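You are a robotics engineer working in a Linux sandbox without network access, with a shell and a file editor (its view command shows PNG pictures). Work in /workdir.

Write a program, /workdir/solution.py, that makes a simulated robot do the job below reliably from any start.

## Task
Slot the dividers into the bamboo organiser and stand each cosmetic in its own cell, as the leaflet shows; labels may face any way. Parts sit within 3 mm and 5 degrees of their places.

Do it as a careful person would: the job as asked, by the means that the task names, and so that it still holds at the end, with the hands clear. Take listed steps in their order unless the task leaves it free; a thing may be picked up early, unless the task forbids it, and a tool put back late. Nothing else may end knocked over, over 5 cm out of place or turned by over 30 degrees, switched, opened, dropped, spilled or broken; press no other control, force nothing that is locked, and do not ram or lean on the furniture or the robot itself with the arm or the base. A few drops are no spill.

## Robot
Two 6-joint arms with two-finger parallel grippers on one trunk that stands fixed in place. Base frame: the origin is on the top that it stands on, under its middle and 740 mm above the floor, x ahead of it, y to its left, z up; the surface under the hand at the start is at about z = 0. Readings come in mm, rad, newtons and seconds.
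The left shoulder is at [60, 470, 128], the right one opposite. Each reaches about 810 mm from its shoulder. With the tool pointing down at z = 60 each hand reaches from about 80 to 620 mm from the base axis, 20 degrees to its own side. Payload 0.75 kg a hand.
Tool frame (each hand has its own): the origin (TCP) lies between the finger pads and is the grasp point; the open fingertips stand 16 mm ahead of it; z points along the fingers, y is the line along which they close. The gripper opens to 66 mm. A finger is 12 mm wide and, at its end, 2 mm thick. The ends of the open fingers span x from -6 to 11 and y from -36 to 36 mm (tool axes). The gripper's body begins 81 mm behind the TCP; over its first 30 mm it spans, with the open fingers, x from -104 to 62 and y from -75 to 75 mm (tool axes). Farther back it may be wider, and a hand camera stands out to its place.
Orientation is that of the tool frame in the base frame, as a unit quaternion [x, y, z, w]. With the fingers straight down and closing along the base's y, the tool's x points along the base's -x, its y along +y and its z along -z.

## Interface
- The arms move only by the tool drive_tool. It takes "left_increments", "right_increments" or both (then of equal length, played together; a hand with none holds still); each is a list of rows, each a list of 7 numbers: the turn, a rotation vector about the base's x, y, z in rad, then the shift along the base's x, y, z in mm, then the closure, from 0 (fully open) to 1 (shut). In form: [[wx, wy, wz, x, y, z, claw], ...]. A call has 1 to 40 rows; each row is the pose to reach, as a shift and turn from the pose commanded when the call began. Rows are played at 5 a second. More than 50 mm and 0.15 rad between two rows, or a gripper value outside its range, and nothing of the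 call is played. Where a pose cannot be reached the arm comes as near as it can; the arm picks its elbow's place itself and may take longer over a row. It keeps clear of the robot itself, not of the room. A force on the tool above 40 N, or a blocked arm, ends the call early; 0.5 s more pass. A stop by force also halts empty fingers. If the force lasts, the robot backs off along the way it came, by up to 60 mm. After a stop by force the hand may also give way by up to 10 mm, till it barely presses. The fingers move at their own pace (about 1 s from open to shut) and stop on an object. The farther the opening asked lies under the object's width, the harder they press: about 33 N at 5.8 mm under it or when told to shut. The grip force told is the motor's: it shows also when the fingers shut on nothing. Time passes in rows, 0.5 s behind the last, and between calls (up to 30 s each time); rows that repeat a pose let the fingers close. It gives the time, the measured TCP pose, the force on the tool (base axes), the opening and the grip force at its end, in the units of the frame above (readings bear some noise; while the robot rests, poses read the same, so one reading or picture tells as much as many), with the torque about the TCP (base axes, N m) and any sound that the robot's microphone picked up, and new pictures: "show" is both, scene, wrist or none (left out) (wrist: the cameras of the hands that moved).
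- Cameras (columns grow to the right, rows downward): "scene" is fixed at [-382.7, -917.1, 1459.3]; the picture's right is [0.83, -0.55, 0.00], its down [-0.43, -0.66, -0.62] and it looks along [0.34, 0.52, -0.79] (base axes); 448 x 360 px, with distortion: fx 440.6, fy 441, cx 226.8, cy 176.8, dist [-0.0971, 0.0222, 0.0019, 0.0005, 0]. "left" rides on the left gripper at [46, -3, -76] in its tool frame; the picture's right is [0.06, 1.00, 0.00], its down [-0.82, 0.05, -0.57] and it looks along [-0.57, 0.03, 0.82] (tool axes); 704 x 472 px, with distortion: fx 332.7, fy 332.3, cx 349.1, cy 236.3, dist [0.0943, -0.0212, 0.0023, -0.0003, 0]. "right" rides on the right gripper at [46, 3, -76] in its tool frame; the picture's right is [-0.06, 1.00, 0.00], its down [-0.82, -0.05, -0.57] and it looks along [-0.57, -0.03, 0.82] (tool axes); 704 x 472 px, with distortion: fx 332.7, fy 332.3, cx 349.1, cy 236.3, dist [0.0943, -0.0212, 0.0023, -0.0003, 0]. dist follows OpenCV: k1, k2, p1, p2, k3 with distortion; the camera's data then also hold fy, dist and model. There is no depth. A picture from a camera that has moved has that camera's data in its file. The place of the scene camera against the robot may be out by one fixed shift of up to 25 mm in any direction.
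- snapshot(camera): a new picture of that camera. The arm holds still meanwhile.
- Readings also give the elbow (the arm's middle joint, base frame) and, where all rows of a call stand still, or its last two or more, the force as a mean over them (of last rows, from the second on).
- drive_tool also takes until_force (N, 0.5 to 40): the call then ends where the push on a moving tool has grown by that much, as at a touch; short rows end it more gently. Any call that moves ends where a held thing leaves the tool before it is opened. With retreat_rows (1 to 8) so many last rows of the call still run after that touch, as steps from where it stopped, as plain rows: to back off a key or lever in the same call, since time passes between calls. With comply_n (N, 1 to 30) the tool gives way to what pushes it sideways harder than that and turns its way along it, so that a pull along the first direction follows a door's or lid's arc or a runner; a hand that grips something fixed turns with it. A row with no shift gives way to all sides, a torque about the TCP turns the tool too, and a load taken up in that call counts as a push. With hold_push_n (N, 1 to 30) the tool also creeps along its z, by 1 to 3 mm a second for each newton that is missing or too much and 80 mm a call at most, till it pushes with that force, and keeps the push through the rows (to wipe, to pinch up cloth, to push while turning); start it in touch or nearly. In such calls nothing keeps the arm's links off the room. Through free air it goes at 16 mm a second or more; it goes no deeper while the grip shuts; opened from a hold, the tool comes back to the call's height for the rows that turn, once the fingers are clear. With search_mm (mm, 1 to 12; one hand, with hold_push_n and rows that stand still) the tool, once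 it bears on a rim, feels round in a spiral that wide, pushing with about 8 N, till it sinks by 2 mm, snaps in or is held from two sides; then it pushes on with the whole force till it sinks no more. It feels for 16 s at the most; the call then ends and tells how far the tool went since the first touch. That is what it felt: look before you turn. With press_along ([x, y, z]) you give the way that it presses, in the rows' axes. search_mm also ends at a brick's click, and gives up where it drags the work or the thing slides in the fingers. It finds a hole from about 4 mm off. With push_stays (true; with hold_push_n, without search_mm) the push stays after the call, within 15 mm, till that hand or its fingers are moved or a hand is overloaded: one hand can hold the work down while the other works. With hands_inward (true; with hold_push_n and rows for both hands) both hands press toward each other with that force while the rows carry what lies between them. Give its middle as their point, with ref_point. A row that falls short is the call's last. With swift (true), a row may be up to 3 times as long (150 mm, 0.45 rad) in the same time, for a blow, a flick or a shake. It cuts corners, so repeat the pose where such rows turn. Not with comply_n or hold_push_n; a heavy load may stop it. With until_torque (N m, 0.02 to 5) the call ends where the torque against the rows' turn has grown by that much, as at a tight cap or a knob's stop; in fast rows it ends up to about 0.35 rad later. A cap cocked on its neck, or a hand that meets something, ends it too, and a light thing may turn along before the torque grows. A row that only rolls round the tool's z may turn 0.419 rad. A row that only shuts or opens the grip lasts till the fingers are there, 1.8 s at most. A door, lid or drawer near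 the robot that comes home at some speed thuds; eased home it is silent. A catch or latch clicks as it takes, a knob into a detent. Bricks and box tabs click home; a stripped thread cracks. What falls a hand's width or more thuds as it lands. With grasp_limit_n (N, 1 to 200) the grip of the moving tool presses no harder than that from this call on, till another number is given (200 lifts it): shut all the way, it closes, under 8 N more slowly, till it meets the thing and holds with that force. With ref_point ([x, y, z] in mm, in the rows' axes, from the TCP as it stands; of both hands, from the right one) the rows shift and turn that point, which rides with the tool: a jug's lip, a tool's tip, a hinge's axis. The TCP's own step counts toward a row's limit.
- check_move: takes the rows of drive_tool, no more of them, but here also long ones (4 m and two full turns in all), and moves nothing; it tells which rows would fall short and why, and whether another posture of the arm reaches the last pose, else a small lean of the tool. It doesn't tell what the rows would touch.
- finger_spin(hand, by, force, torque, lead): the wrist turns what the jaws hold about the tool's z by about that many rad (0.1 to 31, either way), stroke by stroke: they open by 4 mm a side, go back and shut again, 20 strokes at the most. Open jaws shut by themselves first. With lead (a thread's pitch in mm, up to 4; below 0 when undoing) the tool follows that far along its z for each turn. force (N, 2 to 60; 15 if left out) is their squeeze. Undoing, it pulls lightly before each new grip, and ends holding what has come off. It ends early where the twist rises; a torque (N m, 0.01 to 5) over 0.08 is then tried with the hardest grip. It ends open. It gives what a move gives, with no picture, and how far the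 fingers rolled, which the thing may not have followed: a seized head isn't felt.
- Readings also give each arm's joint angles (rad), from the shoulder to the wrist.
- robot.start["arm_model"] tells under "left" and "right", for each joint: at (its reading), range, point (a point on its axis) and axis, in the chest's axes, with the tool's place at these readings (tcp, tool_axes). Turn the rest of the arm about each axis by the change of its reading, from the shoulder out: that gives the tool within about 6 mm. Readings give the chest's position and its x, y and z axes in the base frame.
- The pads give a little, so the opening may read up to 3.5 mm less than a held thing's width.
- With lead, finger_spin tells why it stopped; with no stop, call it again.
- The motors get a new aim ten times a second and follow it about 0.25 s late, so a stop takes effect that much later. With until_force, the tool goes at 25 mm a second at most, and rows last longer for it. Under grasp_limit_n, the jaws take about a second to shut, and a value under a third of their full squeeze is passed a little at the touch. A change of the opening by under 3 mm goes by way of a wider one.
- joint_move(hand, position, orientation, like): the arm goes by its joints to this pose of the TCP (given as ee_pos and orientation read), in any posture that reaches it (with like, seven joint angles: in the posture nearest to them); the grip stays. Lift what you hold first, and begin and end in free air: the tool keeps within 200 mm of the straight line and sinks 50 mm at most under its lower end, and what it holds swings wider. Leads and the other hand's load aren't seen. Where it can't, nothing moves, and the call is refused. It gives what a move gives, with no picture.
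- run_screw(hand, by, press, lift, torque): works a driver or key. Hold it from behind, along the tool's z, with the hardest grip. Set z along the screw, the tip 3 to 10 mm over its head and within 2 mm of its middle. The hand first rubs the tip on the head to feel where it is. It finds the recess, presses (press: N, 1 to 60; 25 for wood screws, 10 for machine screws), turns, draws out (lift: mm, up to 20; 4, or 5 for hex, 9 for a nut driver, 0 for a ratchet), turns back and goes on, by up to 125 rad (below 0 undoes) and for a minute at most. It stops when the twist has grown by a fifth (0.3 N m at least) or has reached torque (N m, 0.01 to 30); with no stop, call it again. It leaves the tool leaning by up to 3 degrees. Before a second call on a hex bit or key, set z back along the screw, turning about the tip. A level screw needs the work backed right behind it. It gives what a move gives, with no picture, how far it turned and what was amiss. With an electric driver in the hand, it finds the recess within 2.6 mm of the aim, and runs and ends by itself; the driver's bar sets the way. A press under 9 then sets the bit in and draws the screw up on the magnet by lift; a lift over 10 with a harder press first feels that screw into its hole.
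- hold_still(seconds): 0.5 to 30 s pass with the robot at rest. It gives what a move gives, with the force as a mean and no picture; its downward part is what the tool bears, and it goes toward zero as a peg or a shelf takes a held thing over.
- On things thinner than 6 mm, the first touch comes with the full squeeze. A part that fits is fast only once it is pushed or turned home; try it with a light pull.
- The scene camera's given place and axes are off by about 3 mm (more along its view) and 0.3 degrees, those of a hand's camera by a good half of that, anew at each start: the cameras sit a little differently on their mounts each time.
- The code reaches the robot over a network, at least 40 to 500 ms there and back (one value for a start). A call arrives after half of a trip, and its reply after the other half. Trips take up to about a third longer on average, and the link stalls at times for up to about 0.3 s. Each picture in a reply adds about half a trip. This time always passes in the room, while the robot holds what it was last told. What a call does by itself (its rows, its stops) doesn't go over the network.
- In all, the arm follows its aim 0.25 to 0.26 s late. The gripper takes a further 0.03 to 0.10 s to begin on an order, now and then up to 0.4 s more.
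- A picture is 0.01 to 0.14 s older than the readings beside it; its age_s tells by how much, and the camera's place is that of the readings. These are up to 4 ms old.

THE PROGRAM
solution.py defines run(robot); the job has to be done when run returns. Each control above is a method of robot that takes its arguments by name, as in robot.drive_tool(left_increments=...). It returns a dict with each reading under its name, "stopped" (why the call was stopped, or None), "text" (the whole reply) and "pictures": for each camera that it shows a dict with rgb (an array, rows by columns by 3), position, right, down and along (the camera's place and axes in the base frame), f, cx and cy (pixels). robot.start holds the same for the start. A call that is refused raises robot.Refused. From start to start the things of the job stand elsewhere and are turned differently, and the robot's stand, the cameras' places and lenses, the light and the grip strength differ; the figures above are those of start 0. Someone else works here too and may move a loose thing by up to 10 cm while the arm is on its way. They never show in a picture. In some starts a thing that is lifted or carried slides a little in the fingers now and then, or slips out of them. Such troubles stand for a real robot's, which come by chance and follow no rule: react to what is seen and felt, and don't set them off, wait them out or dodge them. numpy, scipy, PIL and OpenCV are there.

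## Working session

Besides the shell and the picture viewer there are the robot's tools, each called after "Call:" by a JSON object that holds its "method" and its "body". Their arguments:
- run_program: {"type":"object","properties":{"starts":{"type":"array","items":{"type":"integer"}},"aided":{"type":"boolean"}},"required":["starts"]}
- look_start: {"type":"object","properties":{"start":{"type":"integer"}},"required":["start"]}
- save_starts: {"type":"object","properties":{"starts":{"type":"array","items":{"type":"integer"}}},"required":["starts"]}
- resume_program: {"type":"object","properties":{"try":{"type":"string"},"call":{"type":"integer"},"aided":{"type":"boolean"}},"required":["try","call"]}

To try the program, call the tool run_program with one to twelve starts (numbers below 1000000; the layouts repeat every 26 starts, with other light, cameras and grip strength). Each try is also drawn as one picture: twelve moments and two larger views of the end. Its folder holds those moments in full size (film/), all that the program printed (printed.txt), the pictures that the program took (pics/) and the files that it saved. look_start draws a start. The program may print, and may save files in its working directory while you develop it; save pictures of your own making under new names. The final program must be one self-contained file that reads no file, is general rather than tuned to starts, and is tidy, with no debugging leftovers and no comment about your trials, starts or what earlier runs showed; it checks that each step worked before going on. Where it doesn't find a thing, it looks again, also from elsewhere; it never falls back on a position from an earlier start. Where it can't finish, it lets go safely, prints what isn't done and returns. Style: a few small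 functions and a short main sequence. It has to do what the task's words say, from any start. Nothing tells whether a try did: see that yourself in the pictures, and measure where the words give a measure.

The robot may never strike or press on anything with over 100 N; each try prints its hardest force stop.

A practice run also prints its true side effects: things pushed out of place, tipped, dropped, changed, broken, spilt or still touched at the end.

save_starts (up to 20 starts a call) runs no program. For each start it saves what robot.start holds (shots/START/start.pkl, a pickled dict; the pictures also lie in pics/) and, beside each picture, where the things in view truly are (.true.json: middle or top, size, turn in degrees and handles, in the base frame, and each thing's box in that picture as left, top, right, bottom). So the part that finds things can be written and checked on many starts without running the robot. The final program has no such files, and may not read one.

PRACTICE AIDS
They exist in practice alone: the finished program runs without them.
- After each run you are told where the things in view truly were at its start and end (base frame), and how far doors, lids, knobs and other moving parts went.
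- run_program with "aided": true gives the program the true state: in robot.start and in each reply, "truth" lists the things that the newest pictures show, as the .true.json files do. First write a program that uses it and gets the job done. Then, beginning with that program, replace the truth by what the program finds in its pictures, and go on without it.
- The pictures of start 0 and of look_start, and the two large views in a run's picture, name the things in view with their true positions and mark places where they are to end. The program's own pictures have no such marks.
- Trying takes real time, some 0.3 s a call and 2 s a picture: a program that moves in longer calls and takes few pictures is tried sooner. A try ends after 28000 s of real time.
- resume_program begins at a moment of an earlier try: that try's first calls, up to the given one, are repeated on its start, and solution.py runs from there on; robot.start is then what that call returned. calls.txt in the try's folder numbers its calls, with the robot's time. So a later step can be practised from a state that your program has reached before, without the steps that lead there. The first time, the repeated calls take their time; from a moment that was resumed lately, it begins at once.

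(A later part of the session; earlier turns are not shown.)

View /workdir/v/scenes1.png

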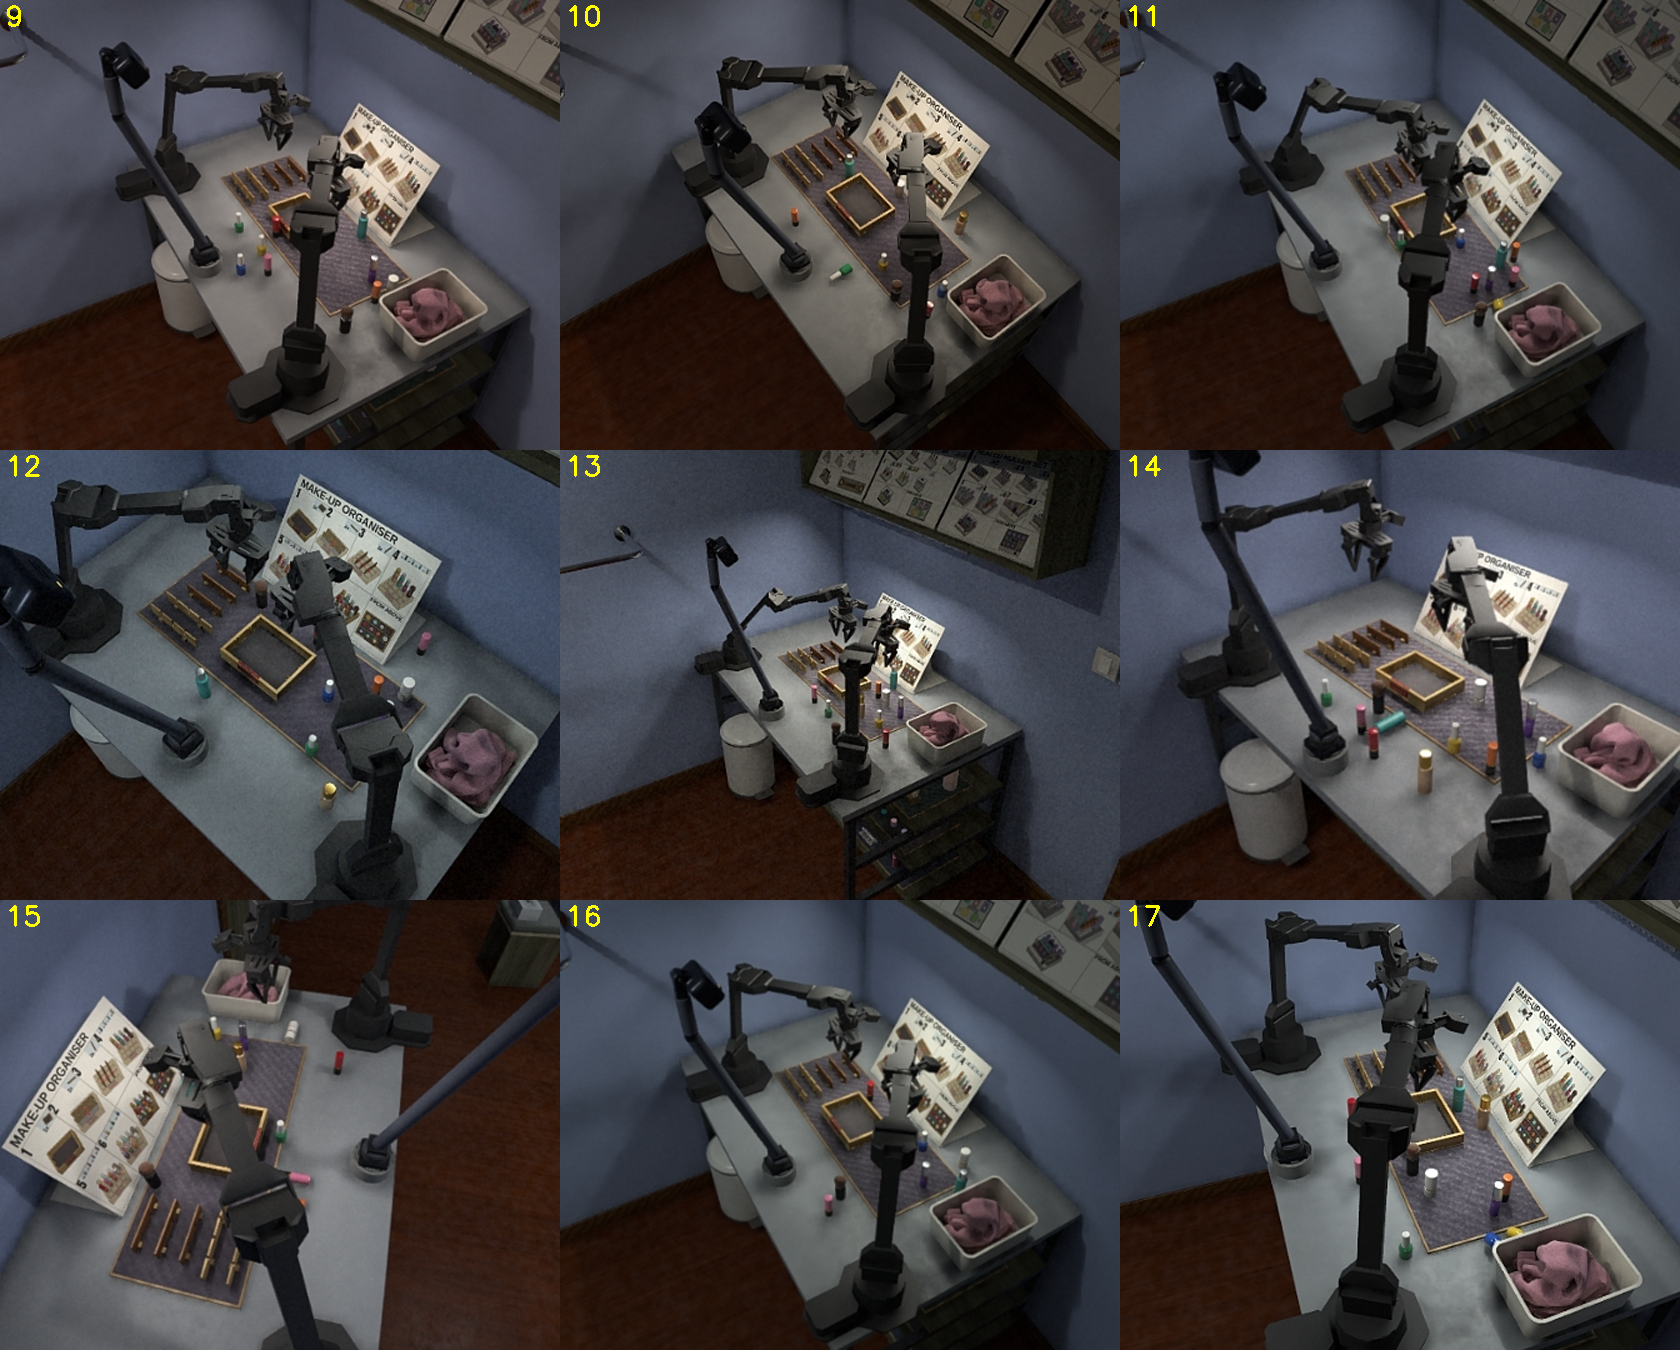

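```bash
cd /workdir; python3 -c "
import json,pickle
for s in [21,29,2,17,6]:
    seen=set()
    for c in ['scene','left','right']:
        for t in json.load(open(f'shots/{s}/pics/000_{c}.true.json'))['things']:
            if t['name'] in seen: continue
            seen.add(t['name'])
            if 'bamboo' in t['name'] or 'purple' in t['name'] or t.get('tilt',0)>5: print(s,t)
    print(json.load(open(f'shots/{s}/pics/000_{c}.true.json')).keys())
"
python3 -c "
import pickle,cv2,numpy as np
ims=[]
for s in range(12):
    d=pickle.load(open(f'shots/{s}/start.pkl','rb'))
    im=d['pictures']['left']['rgb'][::-1,::-1,::-1].copy()
    im=cv2.resize(im,None,fx=0.8,fy=0.8)
    cv2.putText(im,str(s),(5,25),0,0.9,(0,255,255),2)
    ims.append(im)
cv2.imwrite(f'v/lefts.png',np.vstack([np.hstack(ims[i*3:i*3+3]) for i in range(4)]))
"
```

```text
21 {'name': 'blush stick', 'centre': [122.0, -146.0, 14.0], 'size': [29.0, 29.0, 70.0], 'yaw': -93.0, 'tilt': 90, 'foot_top_z': [-2.0, 31.0], 'box': [210, 215, 225, 225]}
21 {'name': 'bamboo organiser', 'centre': [295.0, 68.0, 28.0], 'size': [188.0, 144.0, 40.0], 'yaw': -90.0, 'tilt': 0, 'foot_top_z': [8.0, 48.0], 'box': [204, 162, 238, 197]}
21 {'name': 'purple felt board', 'centre': [315.0, 68.0, 10.0], 'size': [730.0, 290.0, 20.0], 'yaw': -90.0, 'tilt': 0, 'foot_top_z': [0.0, 20.0], 'box': [174, 137, 292, 235]}
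dict_keys(['time_s', 'things'])
29 {'name': 'bamboo organiser', 'centre': [345.0, 68.0, 28.0], 'size': [188.0, 144.0, 40.0], 'yaw': -90.0, 'tilt': 0, 'foot_top_z': [8.0, 48.0], 'box': [205, 162, 245, 209]}
29 {'name': 'purple felt board', 'centre': [365.0, 68.0, 10.0], 'size': [730.0, 290.0, 20.0], 'yaw': -90.0, 'tilt': 0, 'foot_top_z': [0.0, 20.0], 'box': [168, 131, 309, 262]}
dict_keys(['time_s', 'things'])
2 {'name': 'kabuki brush', 'centre': [446.0, -379.0, 40.0], 'size': [34.0, 34.0, 91.0], 'yaw': 51.0, 'tilt': 50, 'foot_top_z': [-7.0, 87.0], 'box': [271, 58, 295, 87]}
dict_keys(['time_s', 'things'])
17 {'name': 'blue nail varnish', 'centre': [359.0, -389.0, 31.0], 'size': [30.0, 30.0, 74.0], 'yaw': 18.0, 'tilt': 57, 'foot_top_z': [-5.0, 68.0], 'box': [291, 266, 305, 279]}
17 {'name': 'yellow nail varnish', 'centre': [412.0, -389.0, 34.0], 'size': [30.0, 30.0, 74.0], 'yaw': -12.0, 'tilt': 50, 'foot_top_z': [-5.0, 73.0], 'box': [309, 261, 323, 271]}
dict_keys(['time_s', 'things'])
6 {'name': 'red lipstick', 'centre': [486.0, 103.0, 36.0], 'size': [22.0, 22.0, 76.0], 'yaw': 23.0, 'tilt': 39, 'foot_top_z': [-2.0, 74.0]}
dict_keys(['time_s', 'things'])
```

View /workdir/v/lefts.png

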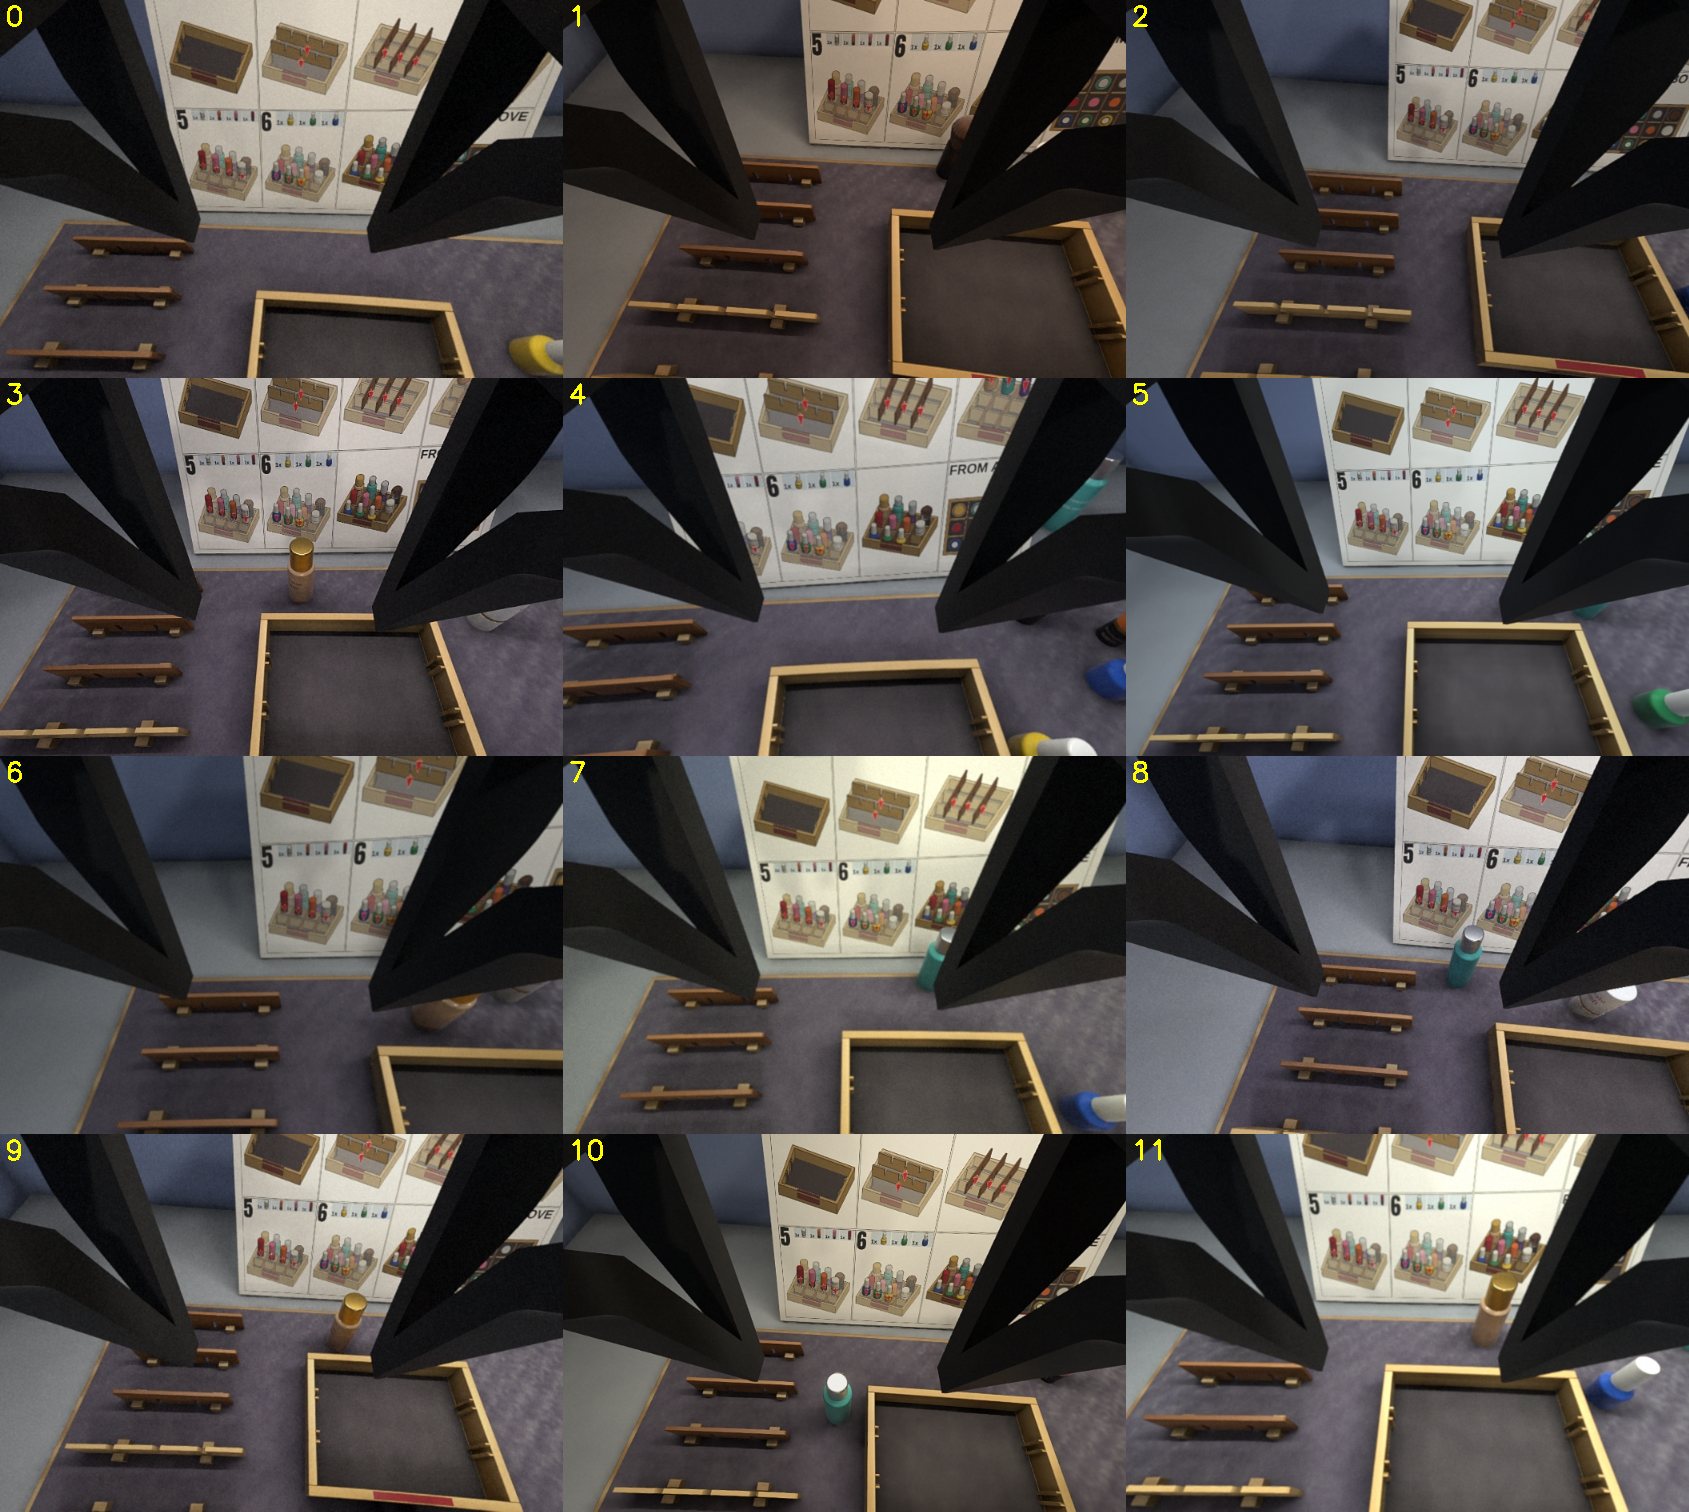

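```bash
mkdir -p /workdir/dev && cd /workdir && cat > dev/base_explore.py <<'EOF'
import numpy as np, pickle, time
from scipy.spatial.transform import Rotation as Rot
DOWN = np.array([[-1,0,0],[0,1,0],[0,0,-1.]])
LOG=[]
def rot(ax,deg): return Rot.from_euler(ax,deg,degrees=True).as_matrix()
def rv(R): return Rot.from_matrix(R).as_rotvec()
class Arm:
    def __init__(s,robot,side):
        s.robot,s.side=robot,side
        s.read(robot.start)
        s.cp,s.cR=s.p.copy(),s.R.copy(); s.claw=0
    def read(s,r):
        s.p=np.array(r[s.side+'_ee_pos'],float); s.R=Rot.from_quat(r[s.side+'_orientation']).as_matrix(); s.r=r
    def go(s,p=None,R=None,claw=None,step=35,hold=1,**kw):
        p=s.cp if p is None else np.array(p,float); R=s.cR if R is None else R
        if claw is not None: s.claw=claw
        w=rv(R@s.cR.T); d=p-s.cp
        n=int(max(1,np.ceil(np.linalg.norm(d)/step),np.ceil(np.linalg.norm(w)/0.12)))
        rows=[list(w*k/n)+list(d*k/n)+[s.claw] for k in list(range(1,n+1))+[n]*hold]
        r=s.robot.drive_tool(**{s.side+'_increments':[[float(x) for x in q] for q in rows]},**kw)
        s.cp,s.cR=p.copy(),R.copy(); s.read(r)
        LOG.append(dict(side=s.side,cp=s.cp.copy(),cR=s.cR.copy(),r=r))
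        print(s.side,'cmd',np.round(s.cp,1),'err',np.round(s.p-s.cp,1),'rot',np.round(np.degrees(rv(s.R@s.cR.T)),2),r['stopped'],r[s.side+'_force'],r['clock'])
        return r
    def snap(s):
        r=s.robot.snapshot(camera=s.side); LOG.append(dict(side=s.side,cp=s.cp.copy(),cR=s.cR.copy(),r=r)); return r
def save(robot): pickle.dump(dict(start=robot.start,log=LOG),open('log.pkl','wb'))
EOF
cat dev/base_explore.py > solution.py; cat >> solution.py <<'EOF'
def run(robot):
    L,R=Arm(robot,'left'),Arm(robot,'right')
    try:
        r=L.go([280,330,260],DOWN); print(r['text']); print(r.keys())
        r=R.go([330,-20,250],DOWN,show='wrist'); print(r['text'])
        R.go([400,-90,220],rot('y',-15)@DOWN,show='wrist')
        R.go([400,-90,150],rot('y',-15)@DOWN,show='wrist')
        R.go([400,-20,240],rot('y',-25)@DOWN,show='wrist')
        R.go([250,18,220],DOWN,show='wrist')
        R.go([250,18,120],DOWN,show='wrist')
        R.go([295,18,200],rot('y',25)@DOWN,show='wrist')
        R.go([295,18,130],rot('y',25)@DOWN,show='wrist')
        R.go([295,18,130],DOWN)
        R.go([295,18,90],rot('z',90)@DOWN,show='wrist')
        R.go([295,60,75],rot('z',90)@DOWN,show='wrist')
        R.go([295,18,130],DOWN)
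        R.go([320,18,75],DOWN,show='wrist')
        R.go([295,18,200],DOWN,claw=1,show='wrist')
        R.go([295,-200,250],DOWN,claw=0,show='both')
        L.go([200,263,160],DOWN,show='wrist')
        L.go([180,263,75],DOWN,show='wrist')
        L.go([290,263,75],DOWN,show='wrist')
        L.go([203,263,130],rot('z',-90)@DOWN,show='wrist')
        L.go([203,263,70],rot('z',-90)@DOWN,show='wrist')
        L.go([311,263,70],rot('z',-90)@DOWN,show='wrist')
        r=L.snap(); print(r['text'], r.keys())
        L.go([311,263,200],DOWN,show='both')
    finally: save(robot)
EOF
```

```text
(no output)
```

Call:
{"method": "run_program", "body": {"starts": [0], "aided": true}}

```text
start 0: the program ran to its end; ended at 46 s after 24 calls; force stops 0; side effects: none; picture: runs/004_start0/film.png
truly, at the start (base frame, mm): long divider middle [203.0, 263.0, 26.0], turned -90.0 degrees; long divider middle [257.0, 263.0, 26.0], turned -90.0 degrees; short divider middle [311.0, 263.0, 26.0], turned -90.0 degrees; short divider middle [365.0, 263.0, 26.0], turned -90.0 degrees; short divider middle [419.0, 263.0, 26.0], turned -90.0 degrees; primer bottle middle [329.0, -229.0, 58.0], turned 86.0 degrees; face mist middle [216.0, -402.0, 54.0], turned 23.0 degrees; lip gloss middle [347.0, -297.0, 57.0], turned -90.0 degrees; kabuki brush middle [116.0, -39.0, 46.0], turned -19.0 degrees; red lipstick middle [108.0, -104.0, 38.0], turned 119.0 degrees; pink lipstick middle [157.0, 74.0, 38.0], turned 67.0 degrees; orange lipstick middle [188.0, 123.0, 46.0], turned -39.0 degrees; blush stick middle [247.0, -174.0, 43.0], turned -34.0 degrees; blue nail varnish middle [97.0, -261.0, 14.0], turned -93.0 degrees; green nail varnish middle [432.0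, -302.0, 45.0], turned 120.0 degrees; yellow nail varnish middle [333.0, -151.0, 45.0], turned 14.0 degrees
truly, at the end (base frame, mm): long divider middle [203.0, 263.0, 26.0], turned -90.0 degrees; long divider middle [257.0, 263.0, 26.0], turned -90.0 degrees; short divider middle [311.0, 263.0, 26.0], turned -90.0 degrees; short divider middle [365.0, 263.0, 26.0], turned -90.0 degrees; short divider middle [419.0, 263.0, 26.0], turned -90.0 degrees; primer bottle middle [329.0, -229.0, 58.0], turned 86.0 degrees; face mist middle [216.0, -402.0, 54.0], turned 23.0 degrees; lip gloss middle [347.0, -297.0, 57.0], turned -90.0 degrees; kabuki brush middle [116.0, -39.0, 46.0], turned -19.0 degrees; red lipstick middle [108.0, -104.0, 38.0], turned 119.0 degrees; pink lipstick middle [157.0, 74.0, 38.0], turned 67.0 degrees; orange lipstick middle [188.0, 123.0, 46.0], turned -39.0 degrees; blush stick middle [247.0, -174.0, 43.0], turned -34.0 degrees; blue nail varnish middle [97.0, -261.0, 14.0], turned -93.0 degrees; green nail varnish middle [432.0, -302.0, 45.0], turned 120.0 degrees; yellow nail varnish middle [333.0, -151.0, 45.0], turned 14.0 degrees
ow: [192.0, -254.9, 300.9]
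right hand out of reach, approached as far as the arm can: row 6 (row 6: the arm is stretched; short by 14.0 mm and 0.0 rad)
right joints allow a turn about the tool's z of: [1.92, -4.014]
chest position: [-0.0, 0.1, 128.0]
chest axes: [[1.0, 0.0, 0.0], [0.0, 1.0, 0.0], [0.0, 0.0, 1.0]]
right cmd [400. -90. 220.] err [ -5.4 -10.4  -6.6] rot [-0.45  0.86 -0.06] None [7.5, 11.7, 3.7] 5.7
right cmd [400. -90. 150.] err [ -8.5 -14.4  -1.9] rot [-0.4   0.75  0.41] None [6.5, 7.6, 2.4] 7.0
right cmd [400. -20. 240.] err [ -4.1 -15.5  -2.1] rot [-0.58  0.51 -0.01] None [-7.0, -14.0, -5.8] 8.7
right cmd [250.  18. 220.] err [ -3.5 -14.9   0.2] rot [-0.46 -0.46  0.34] None [-1.5, -5.2, -2.2] 10.5
right cmd [250.  18. 120.] err [ -3.5 -15.2  -6.8] rot [-1.26 -0.23  0.23] None [5.1, 12.1, 0.9] 12.0
right cmd [295.  18. 200.] err [-15.2 -14.4 -19.1] rot [-0.7  -5.55  0.04] None [-2.9, -5.0, -0.4] 13.4
right cmd [295.  18. 130.] err [-16.3 -15.7 -27.9] rot [-1.33 -4.96 -0.17] None [9.5, 16.3, 1.6] 14.8
right cmd [295.  18. 130.] err [-14.2 -16.8 -27.1] rot [-1.03 -5.16  0.34] None [6.1, 13.9, 0.6] 16.5
right cmd [295.  18.  90.] err [-15.2 -17.4 -15.8] rot [5.11 1.38 0.16] None [-3.3, -3.5, 1.2] 20.1
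right cmd [295.  60.  75.] err [-13.4 -21.8 -20.1] rot [4.79 1.7  0.16] None [-5.7, -13.2, -0.3] 21.3
right cmd [295.  18. 130.] err [-12.1 -20.6 -30.5] rot [-1.95 -4.81  0.23] None [0.2, -1.9, -4.4] 25.0
right cmd [320.  18.  75.] err [-15.7 -15.8 -13. ] rot [ 0.11 -5.73 -0.11] None [0.3, 1.4, 2.5] 26.2
right cmd [295.  18. 200.] err [-13.  -18.9 -30.5] rot [-1.83 -4.81  0.23] None [0.4, -2.3, -4.5] 27.9
right cmd [ 295. -200.  250.] err [-13.8 -13.9 -16. ] rot [-0.34 -5.5   0.  ] None [3.2, 6.4, 2.4] 30.1
left cmd [200. 263. 160.] err [0.9 2.  9.1] rot [-1.03 -0.8   0.  ] None [1.3, -0.5, 3.0] 32.0
left cmd [180. 263.  75.] err [-0.7 -0.1 13. ] rot [-1.15 -0.92  0.11] None [2.3, -0.2, 3.2] 33.5
left cmd [290. 263.  75.] err [-7.5  4.8  4. ] rot [-0.34 -0.11  0.11] None [-5.3, 2.9, -0.6] 35.1
left cmd [203. 263. 130.] err [-1.2  2.6  5.7] rot [-0.08  1.7   0.97] None [3.5, -3.2, -0.4] 38.8
left cmd [203. 263.  70.] err [-1.   3.7  8.8] rot [-0.57  1.22  0.32] None [0.4, -0.6, 3.8] 40.0
left cmd [311. 263.  70.] err [-4.7  4.5  6.1] rot [-0.16  1.94 -0.16] None [-5.8, 3.6, -1.1] 41.7
taken dict_keys(['stopped', 'text', 'taken', 'truth', 'pictures'])
left cmd [311. 263. 200.] err [-1.5  3.1 -2.8] rot [-0.11  0.69  0.  ] None [1.7, 1.0, -4.1] 45.4
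```

```bash
cd /workdir; ls -R runs/004_start0; head -c 3500 runs/004_start0/printed.txt; cat runs/004_start0/calls.txt | cut -c1-250 | head
```

```text
runs/004_start0:
calls.txt
film
film.png
log.pkl
pics
printed.txt
solution.py

runs/004_start0/film:
00_0s.png
01_6s.png
02_6s.png
03_12s.png
04_20s.png
05_26s.png
06_26s.png
07_30s.png
08_39s.png
09_45s.png
10_45s.png
11_46s.png

runs/004_start0/pics:
000_left.json
000_left.png
000_right.json
000_right.png
000_scene.json
000_scene.png
002_right.json
002_right.png
003_right.json
003_right.png
005_right.json
005_right.png
006_right.json
006_right.png
007_right.json
007_right.png
008_right.json
008_right.png
010_right.json
010_right.png
011_right.json
011_right.png
013_right.json
013_right.png
015_right.json
015_right.png
017_right.json
017_right.png
019_right.json
019_right.png
020_right.json
020_right.png
020_scene.json
020_scene.png
021_left.json
021_left.png
022_left.json
022_left.png
023_left.json
023_left.png
024_left.json
024_left.png
026_left.json
026_left.png
027_left.json
027_left.png
028_left.json
028_left.png
029_left.json
029_left.png
029_scene.json
029_scene.png
left cmd [280. 330. 260.] err [ 0.4 -2.2  8.6] rot [-0.46  0.11 -0.11] None [4.1, -4.6, 3.7] 2.4
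clock: 2.4
left_ee_pos: [280.4, 327.8, 268.6]
left_orientation: [0.001, 1.0, -0.004, -0.001]
left_force: [4.1, -4.6, 3.7]
left_wrist_torque: [0.02, -0.1, 0.11]
left_finger_gap: 65.9
left_gripper_force: 0.0
left_joint angles: [0.567, -0.314, 0.0, 1.763, 0.007, 1.691, 0.567]
left_elbow: [29.9, 489.0, 431.9]
right_ee_pos: [282.2, -212.5, 309.8]
right_orientation: [-0.003, 1.0, -0.007, -0.008]
right_force: [-0.7, -0.4, -0.6]
right_wrist_torque: [0.0, -0.08, -0.02]
right_finger_gap: 65.9
right_gripper_force: 0.1
right_joint angles: [0.857, -0.012, 0.0, 1.311, 0.003, 1.866, 0.852]
right_elbow: [95.9, -427.9, 429.3]
left joints allow a turn about the tool's z of: [3.491, -2.443]
chest position: [-0.0, 0.1, 128.0]
chest axes: [[1.0, 0.0, 0.0], [0.0, 1.0, 0.0], [0.0, 0.0, 1.0]]
dict_keys(['stopped', 'text', 'clock', 'left_ee_pos', 'left_orientation', 'left_force', 'left_wrist_torque', 'left_finger_gap', 'left_gripper_force', 'left_joint angles', 'left_elbow', 'right_ee_pos', 'right_orientation', 'right_force', 'right_wrist_torque', 'right_finger_gap', 'right_gripper_force', 'right_joint angles', 'right_elbow', "left joints allow a turn about the tool's z of", 'chest position', 'chest axes', 'truth', 'pictures'])
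right cmd [330. -20. 250.] err [ -3.6 -14.9  -0.9] rot [-0.8   0.46  0.23] None [-3.3, -7.7, -3.3] 4.2
clock: 4.2
left_ee_pos: [280.2, 328.3, 268.5]
left_orientation: [0.0, 1.0, -0.004, -0.001]
left_force: [3.9, -3.6, 3.2]
left_wrist_torque: [0.01, -0.1, 0.1]
left_finger_gap: 65.9
left_gripper_force: 0.1
left_joint angles: [0.565, -0.316, 0.0, 1.765, 0.009, 1.691, 0.565]
left_elbow: [29.0, 490.0, 432.1]
right_ee_pos: [326.4, -34.9, 249.1]
right_orientation: [-0.002, 1.0, -0.007, -0.004]
right_force: [-3.3, -7.7, -3.3]
right_wrist_torque: [0.02, -0.03, 0.08]
right_finger_gap: 65.9
right_gripper_force: 0.2
right_joint angles: [1.021, 0.775, 0.0, 0.278, 0.002, 2.105, 1.018]
right_elbow: [192.0, -254.9, 300.9]
right hand out of reach, approached as far as the arm can: row 6 (row 6: the arm is stretched; short by 14.0 mm and 0.0 rad)
right joints allow a turn about the tool's z of: [1.92, -4.014]
chest position: [-0.0, 0.1, 128.0]
chest axes: [[1.0, 0.0, 0.0], [0.0, 1.0, 0.0], [0.0, 0.0, 1.0]]
right cmd [400. -90. 220.] err [ -5.4 -10.4  -6.6] rot [-0.45  0.86 -0.06] None [7.5, 11.7, 3.7] 5.7
right cmd [400. -90. 150.] err [ -8.5 -14.4  -1.9] rot [-0.4   0.75  0.41] None [6.5, 7.6, 2.4] 7.0
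right cmd [400. -20. 240.] err [ -4.1 -15.5  -2.1] rot [-0.58  0.51 -0.01] None [-7.0, -14.0, -5.8] 8.7
right cmd [250.  18. 220.] err [ -3.5 -14.9   0.2] rot [-0.46 -0.46  0.34] None [-1.5, -5.2, -2.2] 10.5
right cmd [250.  18. 120.] err [ -3.5 -15.2  -6.8] rot [-1.26 -0.23  0.23] None [5.1, 12.1, 0.9] 12.0
right cmd [295.  18. 200.] err [-15.2 -14.4 -19.1] rot [-0.7  -5.55  0.04] None [-2.9, -5.0, -0.4] 13.4
right cmd [295.  18. 130.] err [-16.3 -15.7 -27.9] rot [-1.33 -4.96 -0.17] None [9.5, 16.3, 1.6] 14.8
right cmd [295.  18. 130.] err [-14.2 -16.8 -27.1] rot [-1.03 -5.16  0.34] None [6.1, 13.9, 0.6] 16.5
right cmd [295.  18.  90.] err [-15.2 -17.4 -15.8] rot [5.11 1.38 0.16] None [-3.3, -3.5, 1.2] 20.1
right cmd [295.  60.  75.] err [-13.4 -21.8 -20.1] rot [4.79 1.7  0.16] None [-5.7, -13.2, -0.3] 21.3
right cmd [295.  18. 130.] err [-12.1 -20.6 -30.5] rot [-1.95 -4.81  0.23] None [0.2, -1.9, -4.4] 25.0
right cmd [320.  18.  75.] err [-15.7 -15.8 -13. ] r1 2.4 s drive_tool
2 4.2 s drive_tool
3 5.7 s drive_tool
4 7.0 s drive_tool
5 8.7 s drive_tool
6 10.5 s drive_tool
7 12.0 s drive_tool
8 13.4 s drive_tool
9 14.8 s drive_tool
10 16.5 s drive_tool
```

View /workdir/runs/004_start0/film.png

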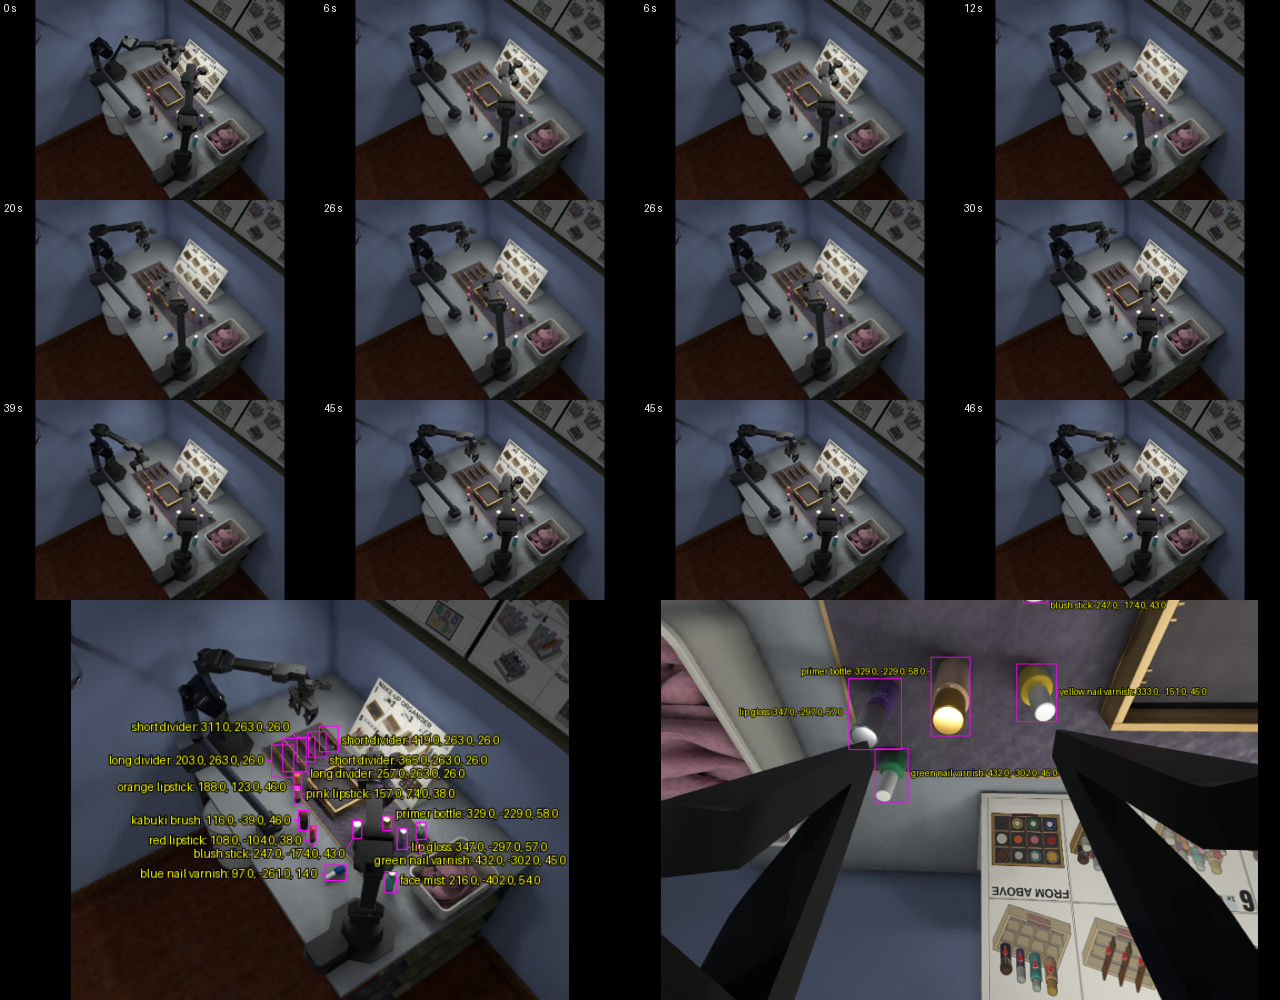

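```bash
cd /workdir; cat > dev/mont.py <<'EOF'
import sys,cv2,numpy as np,os
def mont(files,out,cols=2,scale=1.0,flip=True):
    ims=[]
    for f in files:
        im=cv2.imread(f) if isinstance(f,str) else f
        if flip and im.shape[1]==704: im=im[::-1,::-1].copy()
        if im.shape[:2]!=(472,704) and isinstance(f,str): im=cv2.resize(im,(704,472))
        if scale!=1: im=cv2.resize(im,None,fx=scale,fy=scale,interpolation=cv2.INTER_AREA if scale<1 else cv2.INTER_CUBIC)
        if isinstance(f,str): cv2.putText(im,os.path.basename(f),(5,18),0,0.55,(0,255,255),1)
        ims.append(im)
    while len(ims)%cols: ims.append(np.zeros_like(ims[0]))
    cv2.imwrite(out,np.vstack([np.hstack(ims[i:i+cols]) for i in range(0,len(ims),cols)]))
if __name__=='__main__':
    mont(sys.argv[4:],sys.argv[1],int(sys.argv[2]),float(sys.argv[3]))
EOF
P=runs/004_start0/pics; python3 dev/mont.py v/a.png 2 1.15 $P/003_right.png $P/005_right.png $P/006_right.png $P/007_right.png;  python3 dev/mont.py v/b.png 2 1.15 $P/008_right.png $P/010_right.png $P/011_right.png $P/013_right.png $P/015_right.png $P/019_right.png; python3 dev/mont.py v/c.png 2 1.15 $P/02[1-7]_left.png
```

```text
(no output)
```

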